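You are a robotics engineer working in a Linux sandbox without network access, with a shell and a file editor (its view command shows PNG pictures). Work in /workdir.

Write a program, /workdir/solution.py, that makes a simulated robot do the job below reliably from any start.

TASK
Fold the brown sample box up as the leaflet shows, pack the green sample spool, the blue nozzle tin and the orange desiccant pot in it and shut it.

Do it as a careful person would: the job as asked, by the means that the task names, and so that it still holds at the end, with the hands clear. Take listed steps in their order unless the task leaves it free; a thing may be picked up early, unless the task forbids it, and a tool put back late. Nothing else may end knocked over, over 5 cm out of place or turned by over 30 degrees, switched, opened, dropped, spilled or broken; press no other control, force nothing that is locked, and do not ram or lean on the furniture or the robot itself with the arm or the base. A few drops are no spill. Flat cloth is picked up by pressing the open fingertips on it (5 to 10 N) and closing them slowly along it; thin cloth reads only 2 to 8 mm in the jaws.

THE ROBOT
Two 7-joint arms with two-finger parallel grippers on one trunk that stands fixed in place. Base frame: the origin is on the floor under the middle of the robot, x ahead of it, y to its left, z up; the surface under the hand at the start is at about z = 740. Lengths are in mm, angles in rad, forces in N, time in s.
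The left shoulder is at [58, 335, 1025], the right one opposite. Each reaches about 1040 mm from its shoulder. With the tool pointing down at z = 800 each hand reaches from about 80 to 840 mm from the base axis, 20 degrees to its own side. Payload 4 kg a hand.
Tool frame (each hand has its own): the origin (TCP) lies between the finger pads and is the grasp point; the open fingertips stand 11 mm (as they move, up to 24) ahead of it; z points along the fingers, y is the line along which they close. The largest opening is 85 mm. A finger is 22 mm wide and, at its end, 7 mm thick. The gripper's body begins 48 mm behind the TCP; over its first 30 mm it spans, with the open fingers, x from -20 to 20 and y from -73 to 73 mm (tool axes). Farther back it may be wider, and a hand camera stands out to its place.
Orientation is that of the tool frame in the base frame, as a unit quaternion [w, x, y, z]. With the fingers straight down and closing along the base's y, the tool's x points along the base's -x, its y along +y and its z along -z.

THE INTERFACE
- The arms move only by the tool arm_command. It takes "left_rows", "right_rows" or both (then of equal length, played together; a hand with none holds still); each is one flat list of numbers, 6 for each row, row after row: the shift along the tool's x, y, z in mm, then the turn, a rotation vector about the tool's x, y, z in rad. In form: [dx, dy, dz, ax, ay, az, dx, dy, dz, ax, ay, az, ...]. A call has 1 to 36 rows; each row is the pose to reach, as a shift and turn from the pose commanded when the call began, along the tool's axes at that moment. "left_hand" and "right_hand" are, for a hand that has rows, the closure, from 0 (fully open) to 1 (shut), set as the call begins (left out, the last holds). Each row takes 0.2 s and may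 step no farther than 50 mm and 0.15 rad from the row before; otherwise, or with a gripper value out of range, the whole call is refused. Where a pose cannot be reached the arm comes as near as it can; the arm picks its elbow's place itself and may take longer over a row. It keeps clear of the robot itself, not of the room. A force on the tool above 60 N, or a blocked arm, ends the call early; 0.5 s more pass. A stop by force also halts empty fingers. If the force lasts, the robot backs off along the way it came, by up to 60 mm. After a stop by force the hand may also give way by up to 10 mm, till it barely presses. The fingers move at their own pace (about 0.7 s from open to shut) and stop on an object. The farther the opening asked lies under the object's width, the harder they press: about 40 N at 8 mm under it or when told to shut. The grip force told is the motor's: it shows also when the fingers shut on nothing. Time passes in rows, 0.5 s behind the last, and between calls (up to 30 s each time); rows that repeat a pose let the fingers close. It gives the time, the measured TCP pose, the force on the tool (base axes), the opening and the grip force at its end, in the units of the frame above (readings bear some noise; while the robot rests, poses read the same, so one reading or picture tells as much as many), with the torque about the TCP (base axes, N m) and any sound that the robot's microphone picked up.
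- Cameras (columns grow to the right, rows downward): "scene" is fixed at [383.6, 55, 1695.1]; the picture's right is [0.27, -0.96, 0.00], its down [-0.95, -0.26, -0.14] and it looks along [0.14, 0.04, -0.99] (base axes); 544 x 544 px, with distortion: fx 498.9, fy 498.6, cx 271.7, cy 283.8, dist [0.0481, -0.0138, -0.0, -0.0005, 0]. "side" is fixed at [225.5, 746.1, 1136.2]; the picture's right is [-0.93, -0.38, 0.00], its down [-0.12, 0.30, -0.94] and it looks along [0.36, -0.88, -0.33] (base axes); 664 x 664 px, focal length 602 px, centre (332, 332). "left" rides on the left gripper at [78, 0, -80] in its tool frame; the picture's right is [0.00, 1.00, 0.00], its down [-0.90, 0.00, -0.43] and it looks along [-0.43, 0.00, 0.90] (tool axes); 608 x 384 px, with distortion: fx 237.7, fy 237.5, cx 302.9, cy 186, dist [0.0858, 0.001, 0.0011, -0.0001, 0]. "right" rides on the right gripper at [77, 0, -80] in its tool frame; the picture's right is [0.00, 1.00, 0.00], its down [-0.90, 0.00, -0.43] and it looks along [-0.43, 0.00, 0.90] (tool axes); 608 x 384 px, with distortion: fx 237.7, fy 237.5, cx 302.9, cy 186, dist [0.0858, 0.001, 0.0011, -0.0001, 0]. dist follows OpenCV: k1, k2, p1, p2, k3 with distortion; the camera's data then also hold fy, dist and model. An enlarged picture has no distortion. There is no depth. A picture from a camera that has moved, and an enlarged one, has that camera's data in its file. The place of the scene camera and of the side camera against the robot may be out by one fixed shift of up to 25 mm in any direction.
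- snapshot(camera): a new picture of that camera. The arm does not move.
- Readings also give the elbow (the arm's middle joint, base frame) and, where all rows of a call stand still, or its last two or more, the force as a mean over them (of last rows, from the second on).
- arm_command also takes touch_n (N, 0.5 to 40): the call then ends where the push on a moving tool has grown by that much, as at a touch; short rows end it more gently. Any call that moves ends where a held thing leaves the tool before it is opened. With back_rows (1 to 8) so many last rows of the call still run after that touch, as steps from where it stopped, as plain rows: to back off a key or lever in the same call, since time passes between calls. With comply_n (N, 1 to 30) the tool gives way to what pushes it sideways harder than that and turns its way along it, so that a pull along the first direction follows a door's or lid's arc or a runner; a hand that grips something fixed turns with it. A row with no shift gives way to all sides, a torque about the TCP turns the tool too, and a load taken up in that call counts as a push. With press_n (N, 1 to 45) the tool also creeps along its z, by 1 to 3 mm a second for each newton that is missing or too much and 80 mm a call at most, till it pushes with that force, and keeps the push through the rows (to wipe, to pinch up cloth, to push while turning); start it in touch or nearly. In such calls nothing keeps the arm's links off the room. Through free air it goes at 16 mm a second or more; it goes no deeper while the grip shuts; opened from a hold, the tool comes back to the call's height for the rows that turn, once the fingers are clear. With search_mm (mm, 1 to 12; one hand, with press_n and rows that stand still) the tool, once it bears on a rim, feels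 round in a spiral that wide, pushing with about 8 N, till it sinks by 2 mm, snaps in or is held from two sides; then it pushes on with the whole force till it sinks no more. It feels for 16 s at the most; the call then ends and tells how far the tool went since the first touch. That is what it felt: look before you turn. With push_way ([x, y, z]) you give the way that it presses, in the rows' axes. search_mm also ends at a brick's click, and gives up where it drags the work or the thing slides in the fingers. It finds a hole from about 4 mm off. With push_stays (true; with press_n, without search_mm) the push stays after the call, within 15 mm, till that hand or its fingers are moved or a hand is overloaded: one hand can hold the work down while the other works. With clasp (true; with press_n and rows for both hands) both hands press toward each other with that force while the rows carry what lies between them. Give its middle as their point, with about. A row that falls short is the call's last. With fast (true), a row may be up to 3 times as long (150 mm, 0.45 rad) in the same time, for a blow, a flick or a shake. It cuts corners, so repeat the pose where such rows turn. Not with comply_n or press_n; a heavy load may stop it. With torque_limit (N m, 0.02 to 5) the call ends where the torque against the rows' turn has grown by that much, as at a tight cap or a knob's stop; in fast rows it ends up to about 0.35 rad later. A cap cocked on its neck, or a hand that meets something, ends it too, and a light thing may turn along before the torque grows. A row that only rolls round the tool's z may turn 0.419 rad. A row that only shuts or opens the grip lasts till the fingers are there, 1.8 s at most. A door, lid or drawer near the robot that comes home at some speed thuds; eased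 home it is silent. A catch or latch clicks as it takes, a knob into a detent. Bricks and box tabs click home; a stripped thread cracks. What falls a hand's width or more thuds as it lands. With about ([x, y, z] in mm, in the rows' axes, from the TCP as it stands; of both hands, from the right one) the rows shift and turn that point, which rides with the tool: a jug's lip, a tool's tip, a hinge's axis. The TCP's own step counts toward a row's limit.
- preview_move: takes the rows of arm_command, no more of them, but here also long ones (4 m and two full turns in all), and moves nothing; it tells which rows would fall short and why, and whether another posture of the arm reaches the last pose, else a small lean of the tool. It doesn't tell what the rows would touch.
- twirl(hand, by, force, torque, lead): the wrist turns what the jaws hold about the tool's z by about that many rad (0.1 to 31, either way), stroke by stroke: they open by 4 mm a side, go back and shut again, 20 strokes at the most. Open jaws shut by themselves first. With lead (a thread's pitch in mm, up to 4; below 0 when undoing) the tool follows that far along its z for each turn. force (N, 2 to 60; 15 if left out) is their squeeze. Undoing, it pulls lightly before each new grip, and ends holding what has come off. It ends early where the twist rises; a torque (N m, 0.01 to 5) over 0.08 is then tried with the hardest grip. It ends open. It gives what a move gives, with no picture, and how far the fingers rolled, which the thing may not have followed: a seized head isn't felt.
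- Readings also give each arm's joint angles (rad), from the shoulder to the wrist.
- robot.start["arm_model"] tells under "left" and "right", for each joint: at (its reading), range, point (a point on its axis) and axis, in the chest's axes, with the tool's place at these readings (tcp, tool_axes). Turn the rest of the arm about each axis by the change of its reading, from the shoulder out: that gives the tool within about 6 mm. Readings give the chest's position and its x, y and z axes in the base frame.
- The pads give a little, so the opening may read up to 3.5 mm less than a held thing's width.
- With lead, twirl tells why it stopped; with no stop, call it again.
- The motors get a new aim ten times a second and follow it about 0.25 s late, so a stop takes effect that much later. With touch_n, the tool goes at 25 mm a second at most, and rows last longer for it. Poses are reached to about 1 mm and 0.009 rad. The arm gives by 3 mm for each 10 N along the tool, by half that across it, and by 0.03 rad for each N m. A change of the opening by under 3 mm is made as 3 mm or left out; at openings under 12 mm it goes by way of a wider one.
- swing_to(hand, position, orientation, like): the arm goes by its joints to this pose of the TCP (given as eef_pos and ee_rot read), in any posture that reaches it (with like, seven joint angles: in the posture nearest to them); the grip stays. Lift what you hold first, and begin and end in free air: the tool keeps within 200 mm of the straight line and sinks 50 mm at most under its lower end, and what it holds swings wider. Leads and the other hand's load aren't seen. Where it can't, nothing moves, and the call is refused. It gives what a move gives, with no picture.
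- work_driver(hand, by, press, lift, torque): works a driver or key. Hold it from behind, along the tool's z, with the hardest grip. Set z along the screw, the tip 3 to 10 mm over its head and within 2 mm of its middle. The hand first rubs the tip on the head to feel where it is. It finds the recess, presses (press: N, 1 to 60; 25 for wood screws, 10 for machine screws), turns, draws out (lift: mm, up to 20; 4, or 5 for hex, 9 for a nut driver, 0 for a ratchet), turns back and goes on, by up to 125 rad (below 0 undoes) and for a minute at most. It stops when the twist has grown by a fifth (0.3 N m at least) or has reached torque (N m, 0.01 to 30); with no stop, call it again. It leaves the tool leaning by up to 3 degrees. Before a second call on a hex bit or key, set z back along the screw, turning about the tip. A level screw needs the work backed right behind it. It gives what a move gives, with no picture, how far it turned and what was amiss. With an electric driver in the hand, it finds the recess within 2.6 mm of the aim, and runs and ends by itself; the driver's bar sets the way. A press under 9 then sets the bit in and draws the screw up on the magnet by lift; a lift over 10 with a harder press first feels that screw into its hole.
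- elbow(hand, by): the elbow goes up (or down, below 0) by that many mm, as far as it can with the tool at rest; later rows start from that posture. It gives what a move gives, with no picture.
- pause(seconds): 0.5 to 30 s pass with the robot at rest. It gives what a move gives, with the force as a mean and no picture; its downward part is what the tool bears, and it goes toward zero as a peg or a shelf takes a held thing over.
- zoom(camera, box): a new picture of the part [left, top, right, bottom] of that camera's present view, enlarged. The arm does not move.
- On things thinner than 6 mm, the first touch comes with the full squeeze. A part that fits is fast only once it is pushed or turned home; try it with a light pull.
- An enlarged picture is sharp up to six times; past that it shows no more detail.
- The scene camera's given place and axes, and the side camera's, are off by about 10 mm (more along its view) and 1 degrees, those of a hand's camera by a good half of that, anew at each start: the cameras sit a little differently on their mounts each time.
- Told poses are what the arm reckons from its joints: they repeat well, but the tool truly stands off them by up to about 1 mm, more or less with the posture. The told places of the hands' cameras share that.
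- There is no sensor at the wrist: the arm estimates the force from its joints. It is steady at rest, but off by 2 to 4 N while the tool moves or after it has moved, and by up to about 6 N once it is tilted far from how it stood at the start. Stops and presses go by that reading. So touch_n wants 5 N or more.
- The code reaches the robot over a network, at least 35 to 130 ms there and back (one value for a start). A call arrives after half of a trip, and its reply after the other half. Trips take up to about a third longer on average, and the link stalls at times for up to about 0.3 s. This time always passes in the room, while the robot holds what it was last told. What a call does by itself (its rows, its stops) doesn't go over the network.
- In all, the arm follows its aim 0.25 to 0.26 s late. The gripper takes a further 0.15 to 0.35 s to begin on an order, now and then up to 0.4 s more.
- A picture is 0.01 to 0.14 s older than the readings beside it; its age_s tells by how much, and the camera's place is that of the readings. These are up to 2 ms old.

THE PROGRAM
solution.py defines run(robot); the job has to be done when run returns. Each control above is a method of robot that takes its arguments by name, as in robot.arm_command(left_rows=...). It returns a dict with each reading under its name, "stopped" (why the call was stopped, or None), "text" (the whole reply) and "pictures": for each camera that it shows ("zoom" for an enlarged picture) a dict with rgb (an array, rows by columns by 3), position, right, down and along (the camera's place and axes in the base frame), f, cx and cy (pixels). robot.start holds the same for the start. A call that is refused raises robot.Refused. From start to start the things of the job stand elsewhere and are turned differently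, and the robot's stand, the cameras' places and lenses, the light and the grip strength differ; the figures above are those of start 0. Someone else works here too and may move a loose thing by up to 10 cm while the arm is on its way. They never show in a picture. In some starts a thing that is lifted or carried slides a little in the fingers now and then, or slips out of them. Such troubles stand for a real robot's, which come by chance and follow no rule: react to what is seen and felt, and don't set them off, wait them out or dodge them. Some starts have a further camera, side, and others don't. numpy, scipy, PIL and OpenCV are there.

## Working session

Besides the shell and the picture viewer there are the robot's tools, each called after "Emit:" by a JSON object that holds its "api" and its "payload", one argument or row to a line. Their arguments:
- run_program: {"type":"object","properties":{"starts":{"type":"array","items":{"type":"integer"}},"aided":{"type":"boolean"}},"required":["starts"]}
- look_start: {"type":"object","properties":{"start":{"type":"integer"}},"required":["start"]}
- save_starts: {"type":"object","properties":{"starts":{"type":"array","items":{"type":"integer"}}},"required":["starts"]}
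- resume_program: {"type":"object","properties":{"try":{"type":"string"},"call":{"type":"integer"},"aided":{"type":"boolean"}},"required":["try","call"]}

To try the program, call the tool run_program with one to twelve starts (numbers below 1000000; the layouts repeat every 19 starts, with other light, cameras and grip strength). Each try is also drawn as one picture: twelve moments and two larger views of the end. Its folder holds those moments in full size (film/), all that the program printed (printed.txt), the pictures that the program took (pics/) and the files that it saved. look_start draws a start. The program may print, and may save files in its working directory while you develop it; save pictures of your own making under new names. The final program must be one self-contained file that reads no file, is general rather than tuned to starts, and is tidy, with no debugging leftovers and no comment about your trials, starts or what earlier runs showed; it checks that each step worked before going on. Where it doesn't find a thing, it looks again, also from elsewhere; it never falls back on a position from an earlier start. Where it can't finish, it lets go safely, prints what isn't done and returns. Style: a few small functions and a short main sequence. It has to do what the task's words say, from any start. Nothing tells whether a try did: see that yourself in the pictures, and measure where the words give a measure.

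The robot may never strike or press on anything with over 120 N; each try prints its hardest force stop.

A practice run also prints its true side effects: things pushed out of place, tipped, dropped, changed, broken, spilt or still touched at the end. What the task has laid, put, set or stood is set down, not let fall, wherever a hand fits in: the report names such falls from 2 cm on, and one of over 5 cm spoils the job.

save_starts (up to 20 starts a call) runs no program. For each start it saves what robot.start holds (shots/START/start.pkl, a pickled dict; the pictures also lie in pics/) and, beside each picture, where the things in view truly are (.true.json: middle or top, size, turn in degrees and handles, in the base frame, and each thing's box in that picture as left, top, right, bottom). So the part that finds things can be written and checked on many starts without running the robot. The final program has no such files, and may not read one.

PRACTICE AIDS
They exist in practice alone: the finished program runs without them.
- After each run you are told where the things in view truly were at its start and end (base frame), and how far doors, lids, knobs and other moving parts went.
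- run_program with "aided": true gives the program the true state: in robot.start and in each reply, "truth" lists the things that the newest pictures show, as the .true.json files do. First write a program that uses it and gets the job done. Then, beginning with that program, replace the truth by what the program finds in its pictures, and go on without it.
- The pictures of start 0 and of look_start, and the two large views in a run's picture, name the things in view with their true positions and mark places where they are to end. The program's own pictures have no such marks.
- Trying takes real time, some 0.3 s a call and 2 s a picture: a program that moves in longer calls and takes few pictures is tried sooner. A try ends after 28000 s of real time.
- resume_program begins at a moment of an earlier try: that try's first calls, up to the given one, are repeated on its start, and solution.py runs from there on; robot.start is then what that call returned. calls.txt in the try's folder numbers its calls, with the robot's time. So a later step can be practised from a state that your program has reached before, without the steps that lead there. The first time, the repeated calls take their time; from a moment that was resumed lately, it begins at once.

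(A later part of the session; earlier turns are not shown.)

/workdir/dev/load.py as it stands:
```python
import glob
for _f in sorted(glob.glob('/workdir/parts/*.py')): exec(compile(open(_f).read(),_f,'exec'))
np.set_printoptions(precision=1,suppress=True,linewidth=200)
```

```bash
cd /workdir; cat parts/c_sight.py; sed -n '/^class Shut/,$p' backup/parts_ctx8/d_steps.py
```

```text
# ---------------------------------------------------------------- the shapes

# Each panel's parent, the way it points from its crease, and its outline, flat, from that crease on.
# The middle panels are given by their right half, the paired ones by the right one.
MIDDLE = {'floor': (None, 90, [(91.5, -69), (91.5, 69)]),
          'front wall': ('floor', -90, [(92.5, -69), (92.5, -110.1)]),
          'wall top': ('front wall', -90, [(88.3, -110.1), (88, -116.9)]),
          'inner wall': ('wall top', -90, [(88, -116.9), (85.5, -155)]),
          'back wall': ('floor', 90, [(91.3, 69), (91.3, 110.2)]),
          'lid': ('back wall', 90, [(87, 110.2), (87, 238)]),
          'flap': ('lid', 90, [(81.5, 238), (70.5, 270.3)])}
PAIRED = {'side': ('floor', 0, [(91.5, -65.7), (132.3, -65.7), (132.3, 65.7), (91.5, 65.7)]),
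          'front ear': ('side', -90, [(94.4, -65.7), (94.4, -117.5), (120, -117.5), (130.3, -97.5), (130.3, -65.7)]),
          'back ear': ('side', 90, [(94.4, 65.7), (94.4, 113.5), (121, 113.5), (130.3, 94), (130.3, 65.7)]),
          'wing': ('lid', 0, [(87, 116.2), (93, 117.5), (100, 123), (113, 141), (119, 153), (119, 219), (87, 231)]),
          'tab': ('inner wall', -90, [(33, -155), (35, -157.6), (65, -157.6), (67, -155)])}
SIDES = {'left': -1, 'right': 1}
PANELS = {name: (parent, way, np.vstack([half, np.flipud(half) * [-1, 1]])) for name, (parent, way, half) in MIDDLE.items()}
PANELS.update({f'{hand} {name}': (parent if parent in MIDDLE else f'{hand} {parent}', 90 + side * (way - 90),
                                  np.multiply(outline, [side, 1]))
               for name, (parent, way, outline) in PAIRED.items() for hand, side in SIDES.items()})


def prism(outline, low, high):
    return np.array([np.column_stack([outline, [z] * len(outline)]) for z in (low, high)])


def folded(bends):
    """The corners of each panel's two faces in the box frame, when the creases are bent by these angles."""
    moves, panels = {None: (np.eye(3), 0)}, {}
    for name, (parent, way, outline) in PANELS.items():
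        (axes, shift), root = moves[parent], np.append(outline[0], 1.5)
        turn = cv2.Rodrigues(np.append(unit(way - 90), 0) * np.radians(bends.get(name, 0)))[0]
        axes, shift = moves[name] = axes @ turn, shift + axes @ (root - turn @ root)
        panels[name] = prism(outline, 0, 3) @ axes.T + shift
    return panels


def disc(radius):
    return radius * unit(np.arange(0, 360, 15)).T


def oblong(length, width):
    return np.array([(1, 1), (-1, 1), (-1, -1), (1, -1)]) * [length / 2, width / 2]


# ---------------------------------------------------------------- pictures

GRAIN = 2.          # the size of a pixel in a plan of the table


class Lens:
    """What is learnt about a camera: how far its told place is off, turn and shift, and how it shows the table."""

    def __init__(self):
        self.error, self.white = np.zeros(6), None


class View:
    """A picture, as its warmth, greenness and light against the table's, and a mask of what is known in it."""

    def __init__(self, picture, lens):
        red, green, blue = cv2.split(np.log(cv2.GaussianBlur(np.float32(picture['rgb']), (0, 0), 0.7) + 6))
        tones = np.dstack([red - blue, green - (red + blue) / 2, green])
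        if lens.white is None:
            bright = tones[green > np.percentile(green, 55)]
            lens.white = np.median(bright[bright[:, 0] < np.percentile(bright[:, 0], 60)], axis=0)
        self.picture, self.error, self.tones, self.known = picture, lens.error, tones - lens.white, 0 * green

    def camera(self):
        axes = np.array([self.picture[k] for k in ('right', 'down', 'along')])
        return (self.picture['position'] - [0, 0, TABLE] + self.error[3:] @ axes,
                cv2.Rodrigues(np.radians(self.error[:3]))[0] @ axes)

    def pixels(self, points):
        position, axes = self.camera()
        x, y, depth = np.moveaxis((points - position) @ axes.T, -1, 0)
        x, y = x / np.maximum(depth, 1), y / np.maximum(depth, 1)
        k1, k2, p1, p2, k3 = self.picture.get('dist', [0] * 5)
        r = np.minimum(x * x + y * y, 3)
        gain = 1 + r * (k1 + r * (k2 + r * k3))
        x, y = x * gain + 2 * p1 * x * y + p2 * (r + 2 * x * x), y * gain + 2 * p2 * x * y + p1 * (r + 2 * y * y)
        return np.stack([self.picture['cx'] + self.picture['f'] * x,
                         self.picture['cy'] + self.picture.get('fy', self.picture['f']) * y], -1)

    def shadow(self, points):
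        """The places on the table that these points hide."""
        position = self.camera()[0]
        return (position + (points - position) * position[2] / (position[2] - points[..., 2:]))[..., :2]

    def plan(self, likeness, middle, reach):
        """A likeness, and what is known, laid flat on the table round middle, with x along the rows."""
        steps = GRAIN * np.arange(-(reach // GRAIN), reach // GRAIN + 1)
        x, y = np.meshgrid(middle[0] + steps, middle[1] + steps)
        pixels = self.pixels(np.dstack([x, y, 0 * x]))
        return likeness(*cv2.split(sample(self.tones, pixels))), sample(self.known, pixels)

    def cover(self, frame, solids):
        """A mask of what these solids hide."""
        mask = 0 * self.known
        for corners in solids:
            paint(mask, self.pixels(frame.world(corners)), 1)
        return mask


def sample(image, pixels):
    return cv2.remap(image, np.float32(pixels), None, cv2.INTER_LINEAR)


def paint(canvas, corners, value):
    hull = cv2.convexHull(np.int32(np.round(corners.reshape(-1, 2) * 16)))
    cv2.fillConvexPoly(canvas, hull, value, shift=4)


def morph(plan, operation, mm):
    size = int(mm / GRAIN) | 1
    return cv2.morphologyEx(plan, operation, cv2.getStructuringElement(cv2.MORPH_ELLIPSE, (size, size)))


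def ramp(values, none, full):
    return np.clip((values - none) / (full - none), 0, 1)


def brown(warm, green, light):
    return ramp(warm, 0.14, 0.32) * ramp(warm, 1., 0.8) * ramp(light, -2.2, -1.8)


def blue(warm, green, light):
    return morph(ramp(warm, -0.16, -0.34) * ramp(green, 0.2, 0.1), cv2.MORPH_CLOSE, 38)


def black(warm, green, light):
    grey = ramp(warm, 0.26, 0.12) * ramp(green, 0.26, 0.14)
    return morph(ramp(morph(light * grey, cv2.MORPH_BLACKHAT, 74), 0.25, 0.55), cv2.MORPH_CLOSE, 18)


def dark(warm, green, light):
    return morph(ramp(np.percentile(light, 70) - light, 0.7, 1.), cv2.MORPH_CLOSE, 18)


def white(warm, green, light):
    """Small bright faces with something written on them."""
    face = morph(light, cv2.MORPH_CLOSE, 8)
    bright = ramp(morph(face, cv2.MORPH_TOPHAT, 46), 0.03, 0.11) * ramp(light, -0.9, -0.6) * ramp(abs(warm), 0.22, 0.14)
    return bright * morph(ramp(face - light, 0.03, 0.08), cv2.MORPH_DILATE, 30)


def lettered(warm, green, light):
    strokes = ramp(morph(light, cv2.MORPH_BLACKHAT, 4), 0.04, 0.08) * ramp(morph(warm, cv2.MORPH_DILATE, 10), 0.3, 0.2)
    return morph(morph(morph(strokes, cv2.MORPH_CLOSE, 8), cv2.MORPH_OPEN, 6), cv2.MORPH_DILATE, 26)


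def bare(warm, green, light):
    return np.float32((morph(light, cv2.MORPH_GRADIENT, 4) < 0.15) & (abs(warm) < 0.14) & (green < 0.1) & (light > -0.55))


def stencil(view, frame, solids, reach):
    """Weights that compare the plan of these solids with a rim round them."""
    half = int(reach // GRAIN)
    inside = np.zeros((2 * half + 1, 2 * half + 1), np.float32)
    for corners in solids:
        paint(inside, (view.shadow(frame.world(corners)) - frame.origin[:2]) / GRAIN + half, 1)
    rim = morph(inside, cv2.MORPH_DILATE, 18) - inside
    return inside / max(inside.sum(), 1) - rim / max(rim.sum(), 1)


def match(view, likeness, solids, middle, stray, yaws):
    """The frame within stray of middle in which the solids best cover the likeness, and how well, up to 1."""
    reach = max(np.linalg.norm(view.shadow(middle + c) - middle[:2], axis=-1).max() for c in solids) + 30
    plan, known = view.plan(likeness, middle, reach + stray)
    found = []
    for yaw in yaws:
        scores = cv2.matchTemplate(plan * (1 - known), stencil(view, Frame(*middle[:2], yaw), solids, reach), cv2.TM_CCORR)
        _, score, _, place = cv2.minMaxLoc(scores)
        found.append((Frame(*middle[:2] + GRAIN * np.subtract(place, len(scores) // 2), yaw), score))
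    return max(found, key=lambda entry: entry[1])


def outline_hits(view, frame, panels, reach):
    """Points on the box's outline, the outward normal at each in the picture, and where along it the card ends."""
    points, aheads = [], []
    for corners in panels:
        for a, b in zip(corners.swapaxes(0, 1), np.roll(corners, -1, 1).swapaxes(0, 1)):
            length = np.linalg.norm(b[0] - a[0])
            for t in np.arange(3, length - 2, 5):
                points.append(a + (b - a) * t / length)
                aheads.append(points[-1][0] + (b - a)[0] / length)
    points = np.array(points)
    faces = view.pixels(frame.world(points))
    normals = unit(bearing(view.pixels(frame.world(aheads)) - faces[:, 0]) + 90).T
    across = lambda image, middles, steps: sample(image, middles[:, None] + normals[:, None] * np.c_[steps])
    beside = across(view.cover(frame, panels), faces.mean(1), [-5, -3, 3, 5]) @ [0.5, 0.5, -0.5, -0.5]
    normals *= np.sign(beside)[:, None]
    outer = np.arange(len(points)), np.einsum('nfk,nk->nf', faces, normals).argmax(1)
    steps = np.arange(-reach - 1, reach + 1.1, 0.25)
    warm = np.clip(across(view.tones, faces[outer], steps)[..., 0], -0.1, 0.7)
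    drop = warm[:, :-8] - warm[:, 8:]
    peak = np.maximum(drop - 0.7 * drop.max(1, keepdims=True), 0)
    ends = peak @ steps[4:-4] / (peak.sum(1) + 1e-9)
    within, beyond = across(view.tones, faces[outer] + normals * ends[:, None], [-3, 3]).transpose(1, 2, 0)
    good = (abs(beside) > 0.9) & (drop.max(1) > 0.12) & (brown(*within) > 0.5) & beyond.any(0)
    return points[outer][good], normals[good], (np.sum(faces[outer] * normals, 1) + ends)[good]


CAMERA_ERROR = np.array([1, 1, 1, 12, 12, 12])      # how far a camera is usually off


def fit_box(views, frame, bends, errors=()):
    """The frame that lays the box's outline on the views; the cameras' errors are fitted with it."""
    def adopt(guess):
        for error, values in zip(errors, guess[3:].reshape(-1, 6)):
            error[:] = values
        return Frame(*guess[:3])

    def costs(guess):
        box = adopt(guess)
        miss = np.concatenate([np.sum(view.pixels(box.world(points)) * normals, 1) - ends
                               for view, (points, normals, ends) in zip(views, hits)])
        return np.r_[miss / np.hypot(1, 4 * miss / reach) ** 0.75, (guess[:3] - start) / 50,
                     3 * (guess[3:].reshape(-1, 6) / CAMERA_ERROR).ravel()]

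    start = np.r_[frame.origin[:2], frame.yaw]
    guess = np.concatenate([start, *errors])
    for reach in (12, 8, 5, 3, 2) if errors else (8, 4, 2):
        hits = [outline_hits(view, adopt(guess), folded(bends).values(), reach) for view in views]
        guess = least_squares(costs, guess).x
    return adopt(guess)


# Each item's length, width and height, its place in the box, its likeness from afar and in a hand's shade, and its shape.
Item = namedtuple('Item', 'size place far near shape')
ITEMS = {'blue nozzle tin': Item((59, 39, 20), (10, 10), blue, blue, prism(oblong(58, 38), 10, 20)),
         'green sample spool': Item((56, 56, 24), (-46, 10), black, dark, prism(disc(28), 0, 24)),
         'orange desiccant pot': Item((35, 35, 28), (56, 10), white, lettered, prism(disc(17), 28, 28))}


def bulk(item):
    return [prism(oblong(*item.size[:2]) * 1.1, 0, item.size[2])]


def find_item(view, item, likeness, middle, stray):
    """The item's frame within stray of middle, or None; it is then known in the view."""
    yaws = range(0, 180, 3) if item.size[0] != item.size[1] else [0]
    frame, _ = match(view, likeness, [item.shape], middle, stray, yaws[::4])
    frame, score = match(view, likeness, [item.shape], frame.origin, 16, yaws)
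    if score > 0.55:
        view.known = np.maximum(view.known, view.cover(frame, bulk(item)))
        return frame


def clear_top(view, box, items):
    """The corners of the oblong of table round the flat blank on which nothing but the items stands."""
    view.known = np.max([view.cover(box, folded({}).values())]
                        + [view.cover(frame, bulk(ITEMS[name])) for name, frame in items.items()], 0)
    plan, known = view.plan(bare, box.origin, 500)
    clear = morph(np.maximum(plan, morph(known, cv2.MORPH_DILATE, 18)), cv2.MORPH_CLOSE, 4)
    clear, middle = cv2.morphologyEx(clear, cv2.MORPH_OPEN, np.ones((31, 31))), len(clear) // 2
    run = lambda shares: middle + np.array([-np.argmax(np.r_[shares[middle::-1], 0] < 0.8),
                                            np.argmax(np.r_[shares[middle:], 0] < 0.8)])
    rows = run(clear[:, middle - 10:middle + 50].mean(1))
    columns = run(clear[slice(*rows)].mean(0))
    rows = run(clear[:, slice(*columns)].mean(1))
    return box.origin[:2] + GRAIN * (np.c_[columns, rows] - middle)


def fit_bends(view, frame, bends, aims):
    """The bends, on the way from those given to the aims, with which the box best covers the card."""
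    card = 2 * brown(*cv2.split(view.tones)) - 1
    stage = lambda t: {**bends, **{name: bends.get(name, 0) * (1 - t) + aim * t for name, aim in aims.items()}}
    return stage(max(np.linspace(0, 1, 13), key=lambda t: np.vdot(card, view.cover(frame, folded(stage(t)).values())) + 100 * t))
class Shut(Team):
    """One hand rolls the lid over; the other backs the front wall, then tucks the flap in."""
    height, weight, bends = 185., 0., {'back wall': 87, 'lid': 92, 'flap': 89}
    # Bends of the back wall and the lid, how far from its crease the lid is pushed, the hand's lean and its push.
    roll = [(16, 0, 145, 45, 0), (20, 0, 104, 45, 0), (40, 0, 104, 45, 0), (55, 4, 100, 45, 0), (70, 8, 100, 40, 0),
            (72, 8, 36, 35, 0), (80, 9, 36, 28, 1), (90, 12, 36, 20, 2), (90, 25, 36, 15, 4), (90, 40, 36, 10, 4),
            (90, 52, 36, 8, 4), (89, 66, 36, 8, 4)]
    # The way of the finger that tucks the flap in, (out, up) from the front wall's foot, and its push.
    tuck = [((16, 36), 0), ((16, 74), 0), ((7, 74), 0), ((1, 60), 2), ((-5, 50), 4), ((-10, 46), 5)]

    def __init__(self, scene):
        self.crease, self.front = scene.box.part(0, 69, 90), scene.box.part(0, -69, -90)
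        options = [(0., choice, [self.closing(choice, *self.roll[i])[0] for i in (0, 3, 5, 7, -1)])
                   for choice in itertools.product([0], [0], [(0, 0), (0, -10), (0, 10)])]
        tuck = [at_crease(self.front, (0, 0, (0, 0)), place)[0] for place, _ in self.tuck]
        super().__init__(scene, options, [(0., None, [at_crease(self.front, (0, 0, (20, 0)), (3, 28))[0]] + tuck)])

    def closing(self, choice, wall, lid, reach, tilt, force):
        return at_crease(self.crease, choice, chain_end([BACK, reach], [wall, lid]), push(wall + lid, 0, force), tilt)

    def close(self, *shapes):
        self.stroke([self.closing(self.choice, *shape) for shape in shapes])

    def work(self):
        self.close(*self.roll)
        way = [pressing(self.holder, pose, spin([-force, 0, 0], self.front.yaw))
               for pose, (_, force) in zip(self.later, self.tuck)]
        self.arms.move({self.holder: way})
        stop, self.spot = self.spot, way[-1]
        self.close((88, 78, 36, 0, 9), (88, 86, 36, 0, 12), (88, 86, 36, 0, 12))
        self.arms.move({self.holder: [self.later[3], self.later[0], stop]})
        self.spot, self.height = stop, TRAVEL
        self.close((90, 60, 40, 8, 0), (90, 78, 100, 8, 0), (90, 88, 100, 8, 2), *[(90, 90, 102, 8, 3)] * 3)
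```

```bash
cd /workdir; cat dev/tracer.py dev/shutspy.py dev/brief.sh dev/logs.sh; ls runs | tail -30
```

```text
"""Runs the real program with logging against the truth (when aided)."""
import load
from exp import *
import time,traceback,json
N=[0]; LAST={}
def tb():
    b=TRUE.get('brown sample box'); return b and Frame(*b['centre'][:2],b['yaw'])
NAMES={'lid flap':'flap','left lid wing':'left wing','right lid wing':'right wing'}
def true_bends(): return {NAMES.get(n,n):t['now'] for n,t in TRUE.items() if 'now' in t}
class Robot:
    def __init__(s,r): s.r=r; s.start=r.start; s.Refused=r.Refused; take(r.start); s.clock=0; s.n=0
    def __getattr__(s,name):
        def f(**k):
            r=getattr(s.r,name)(**k); s.n+=1; LAST['new']=take(r) if name in('snapshot','zoom') else {}; s.clock=r.get('clock',s.clock)
            if name in('snapshot','zoom'): c='zoom' if name=='zoom' else k['camera']; LAST[c]=r['pictures'][c]; LAST[c+'_new']=LAST['new']
            if name=='preview_move' and 'short by' in r['text']: log('   preview',len(k),LAST.get('room'),re.findall('.*short by.*',r['text'])[0][:150])
            if name=='swing_to': log(f'   ! #{s.n} swing',k['hand'],np.array(r[k['hand']+'_joint angles']),f't{s.clock:.0f}')
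            for hd in HANDS:
                J=r.get(hd+'_joint angles')
                if J is not None:
                    if (J[1]<0)!=LAST.get(hd+'flip',False): log(f'   ! #{s.n} {hd} j2 now {J[1]:.2f}',np.array(J),r[hd+'_eef_pos'],r[hd+'_elbow'])
                    LAST[hd+'flip']=J[1]<0
                    if name=='arm_command': print(s.n,hd,*J,*r[hd+'_eef_pos'],*r[hd+'_ee_rot'],*r[hd+'_elbow'],file=open('joints.txt','a'))
            h=re.findall('heard:.*',r['text'])
            if r.get('stopped') or h or ('short by' in r['text'] and name!='preview_move'): log(f"   t{s.clock:.0f} #{s.n}",(r.get('stopped') or '')[:70],*h,*[x[:120] for x in re.findall('.*short by.*',r['text'])])
            return r
        return f
def pack(p): return {**p,'rgb':cv2.imencode('.png',p['rgb'])[1]}
def state(S): return dict(box=np.r_[S.box.origin[:2],S.box.yaw],bends=dict(S.bends),top=S.top,stowed=set(S.stowed),items={n:np.r_[f.origin[:2],f.yaw] for n,f in S.items.items()},lenses={c:(l.error.copy(),l.white) for c,l in S.lenses.items()},aim={h:a.copy() for h,a in S.arms.aim.items()})
def install():
    look=Scene.look
    def look2(S,aims={}):
        before=state(S); t=time.time()
        try: look(S,aims)
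        finally:
            R=S.arms.robot; T=tb(); B=true_bends(); new=set(LAST.get('scene_new',{}))|set(LAST.get('zoom_new',{})); new={NAMES.get(n,n) for n in new}
            pickle.dump(dict(before=before,after=state(S),aims=aims,wide=pack(LAST['scene']),close=pack(LAST['zoom']),true=dict(TRUE),new=new),open(f'look{R.n:03d}.pkl','wb'))
            d=lambda f,g:np.r_[g.local(f.origin)[:2],wrap(f.yaw-g.yaw)]
            msg=f'  look t{R.clock:.0f} #{R.n} box {np.r_[S.box.origin[:2],S.box.yaw]}'
            if T: msg+=f' err {d(S.box,T)} '+' '.join(f"{short(n)}={B[n]:.0f}"+(f'~{S.bends[n]:.0f}' if n in aims else '') for n in B if n in aims or (abs(B[n])>1.5 and abs(B[n]-LAST.get('B',{}).get(n,0))>4))
            else: msg+=' '+' '.join(f'{short(n)}~{S.bends[n]:.0f}' for n in aims)
            LAST['B']=B
            for n in ITEMS:
                f=S.items.get(n); t=TRUE.get(n)
                if not f: msg+=f' NO {n[-4:]}'
                elif t and np.linalg.norm(f.origin[:2]-t['centre'][:2])>5: msg+=f" {n[-4:]} off {f.origin[:2]-t['centre'][:2]}"
                if t and t.get('tilt',0)>10: msg+=f" {n[-4:]} tilt {t['tilt']}"
            log(msg)
    Scene.look=look2
    att=load.attempt
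    def att2(S,step):
        log(type(step).__name__,getattr(step,'name',''),step.hand,f'{step.cost:.0f}',step.choice if step.choice is not None else '',*(['room',LAST['room'][0]] if isinstance(step,Team) else []))
        ok=att(S,step)
        if not ok: log('  NOT DONE')
        if isinstance(step,Pack) and tb() and step.name in TRUE: log('   at',tb().local(np.array(TRUE[step.name]['centre'])-[0,0,740]))
        if isinstance(step,Shut) and tb(): log('   END',{short(n):(round(t['now']),round(t['centre'][2]-740)) for n,t in TRUE.items() if 'now' in t and short(n) in ('flap','top','iw','LLW','RLW')})
        return ok
    load.attempt=att2
    fi=load.find_item
    def fi2(view,item,lk,middle,stray):
        f=fi(view,item,lk,middle,stray)
        if stray<20:
            n=[n for n in ITEMS if ITEMS[n] is item][0]; t=TRUE.get(n)
            view.known=0*view.known; log('   hover',round(match(view,lk,[item.shape],f.origin if f else middle,2 if f else 14,[f.yaw if f else 0])[1],2),f and (f.origin[:2]-middle[:2]),t and f and f.origin[:2]-t['centre'][:2])
        return f
    load.find_item=fi2
    bp=load.best_pair
    def bp2(*a):
        r=bp(*a); LAST['room']=r[2] and (round(r[1]),r[2].hand,r[2].path[0].round(),r[3].path[0].round()); return r
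    load.best_pair=bp2
    load.print=lambda *a:log('  !',*a)
def traced(robot):
    install()
    try: load.run(Robot(robot))
    except Exception: log(traceback.format_exc())
def restore(robot,run,n):
    """The scene as it was after look n of that run."""
    install(); d=pickle.load(open(glob.glob(f'/workdir/runs/{run}*/look{n:03d}.pkl')[0],'rb'))['after']
    robot.start=dict(robot.pause(seconds=0.5)); R=Robot(robot); R.n=n+1; A=Arms(R); A.aim=d['aim']; S=Scene(A)
    S.box=Frame(*d['box']); S.bends=d['bends']; S.top=d['top']; S.stowed=d.get('stowed',set()); S.items={n:Frame(*v) for n,v in d['items'].items()}
    for c,(e,w) in d['lenses'].items(): S.lenses[c].error,S.lenses[c].white=e,w
    return S

def spyglass(S,names,point=(0,-66,30),size=120,cam='side'):
    """Logs true bends after every stroke."""
    R=S.arms.robot; stroke=Team.stroke
    def lk(tag=''):
        new=view(R.r,S.box.world(point),size,cam); B=true_bends(); R.n+=1
        log(f'    t{R.clock:.0f}',tag,' '.join(f"{short(n)}={B[n]:.0f}"+('' if n in {NAMES.get(k,k) for k in new} else '?') for n in names if n in B),*[f'{h[0]} {spin(S.arms.give(h),-S.box.yaw)} w{S.arms.opening(h):.1f}/{S.arms.reading[h+"_gripper_force"]:.0f}N' for h in HANDS if S.arms.opening(h)>2 or not getattr(S,'brief',0)])
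    def st(T,*a,**k): stroke(T,*a,**k); lk()
    Team.stroke=st; return lk
from tracer import *
def spy_shut(S,cam='side'):
    A=S.arms; R=A.robot
    def lk(tag=''):
        new=view(R.r,S.box.world((0,-20,60)),130,cam); B=true_bends(); b=tb()
        log(f'    t{R.clock:.0f}',tag,' '.join(f"{short(n)}={B[n]:.0f}"+('' if n in {NAMES.get(k,k) for k in new} else '?') for n in ['back wall','lid','flap'] if n in B),*[f'{h[0]} {spin(A.give(h),-S.box.yaw)} z{A.pose(h)[2]:.1f}' for h in HANDS],S.box.local(b.origin)[:2])
    close=Shut.close
    def c2(T,shapes,holds=None):
        if shapes is T.follow and getattr(S,'split',0):
            close(T,shapes[:3],holds[:3]); lk(shapes[2]); shapes,holds=shapes[3:],holds[3:]
        close(T,shapes,holds); lk(shapes[-1])
    Shut.close=c2
#!/bin/bash
# only what is out of the ordinary
n=${1:-$(ls /workdir/runs | sort | tail -1 | cut -d_ -f1)}
for d in /workdir/runs/${n}_*; do echo "== $(basename $d)"; awk '/^[A-Z]/{step=$0; shown=0} /NOT DONE|!|stopped|Traceback|Error|END|short by/&&!/preview/{if(!shown){print step; shown=1}; if(/NOT DONE/)print last; else print substr($0,1,190)} /look/{last=$0}' $d/log.txt; done; date
#!/bin/bash
# prints the logs of the newest (or given) run number
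n=${1:-$(ls /workdir/runs | sort | tail -1 | cut -d_ -f1)}
for d in /workdir/runs/${n}_*; do echo "== $(basename $d)"; cat $d/log.txt; done; date
083_start24
084_start1
085_start0
085_start2
085_start3
085_start4
085_start6
085_start7
086_start1
087_start3
088_start10
088_start11
088_start12
088_start13
088_start8
088_start9
089_start13
089_start14
089_start15
089_start16
089_start17
089_start18
090_start16
091_start16
092_start16
093_start16
094_start16
095_start16
096_start16
097_start16
```

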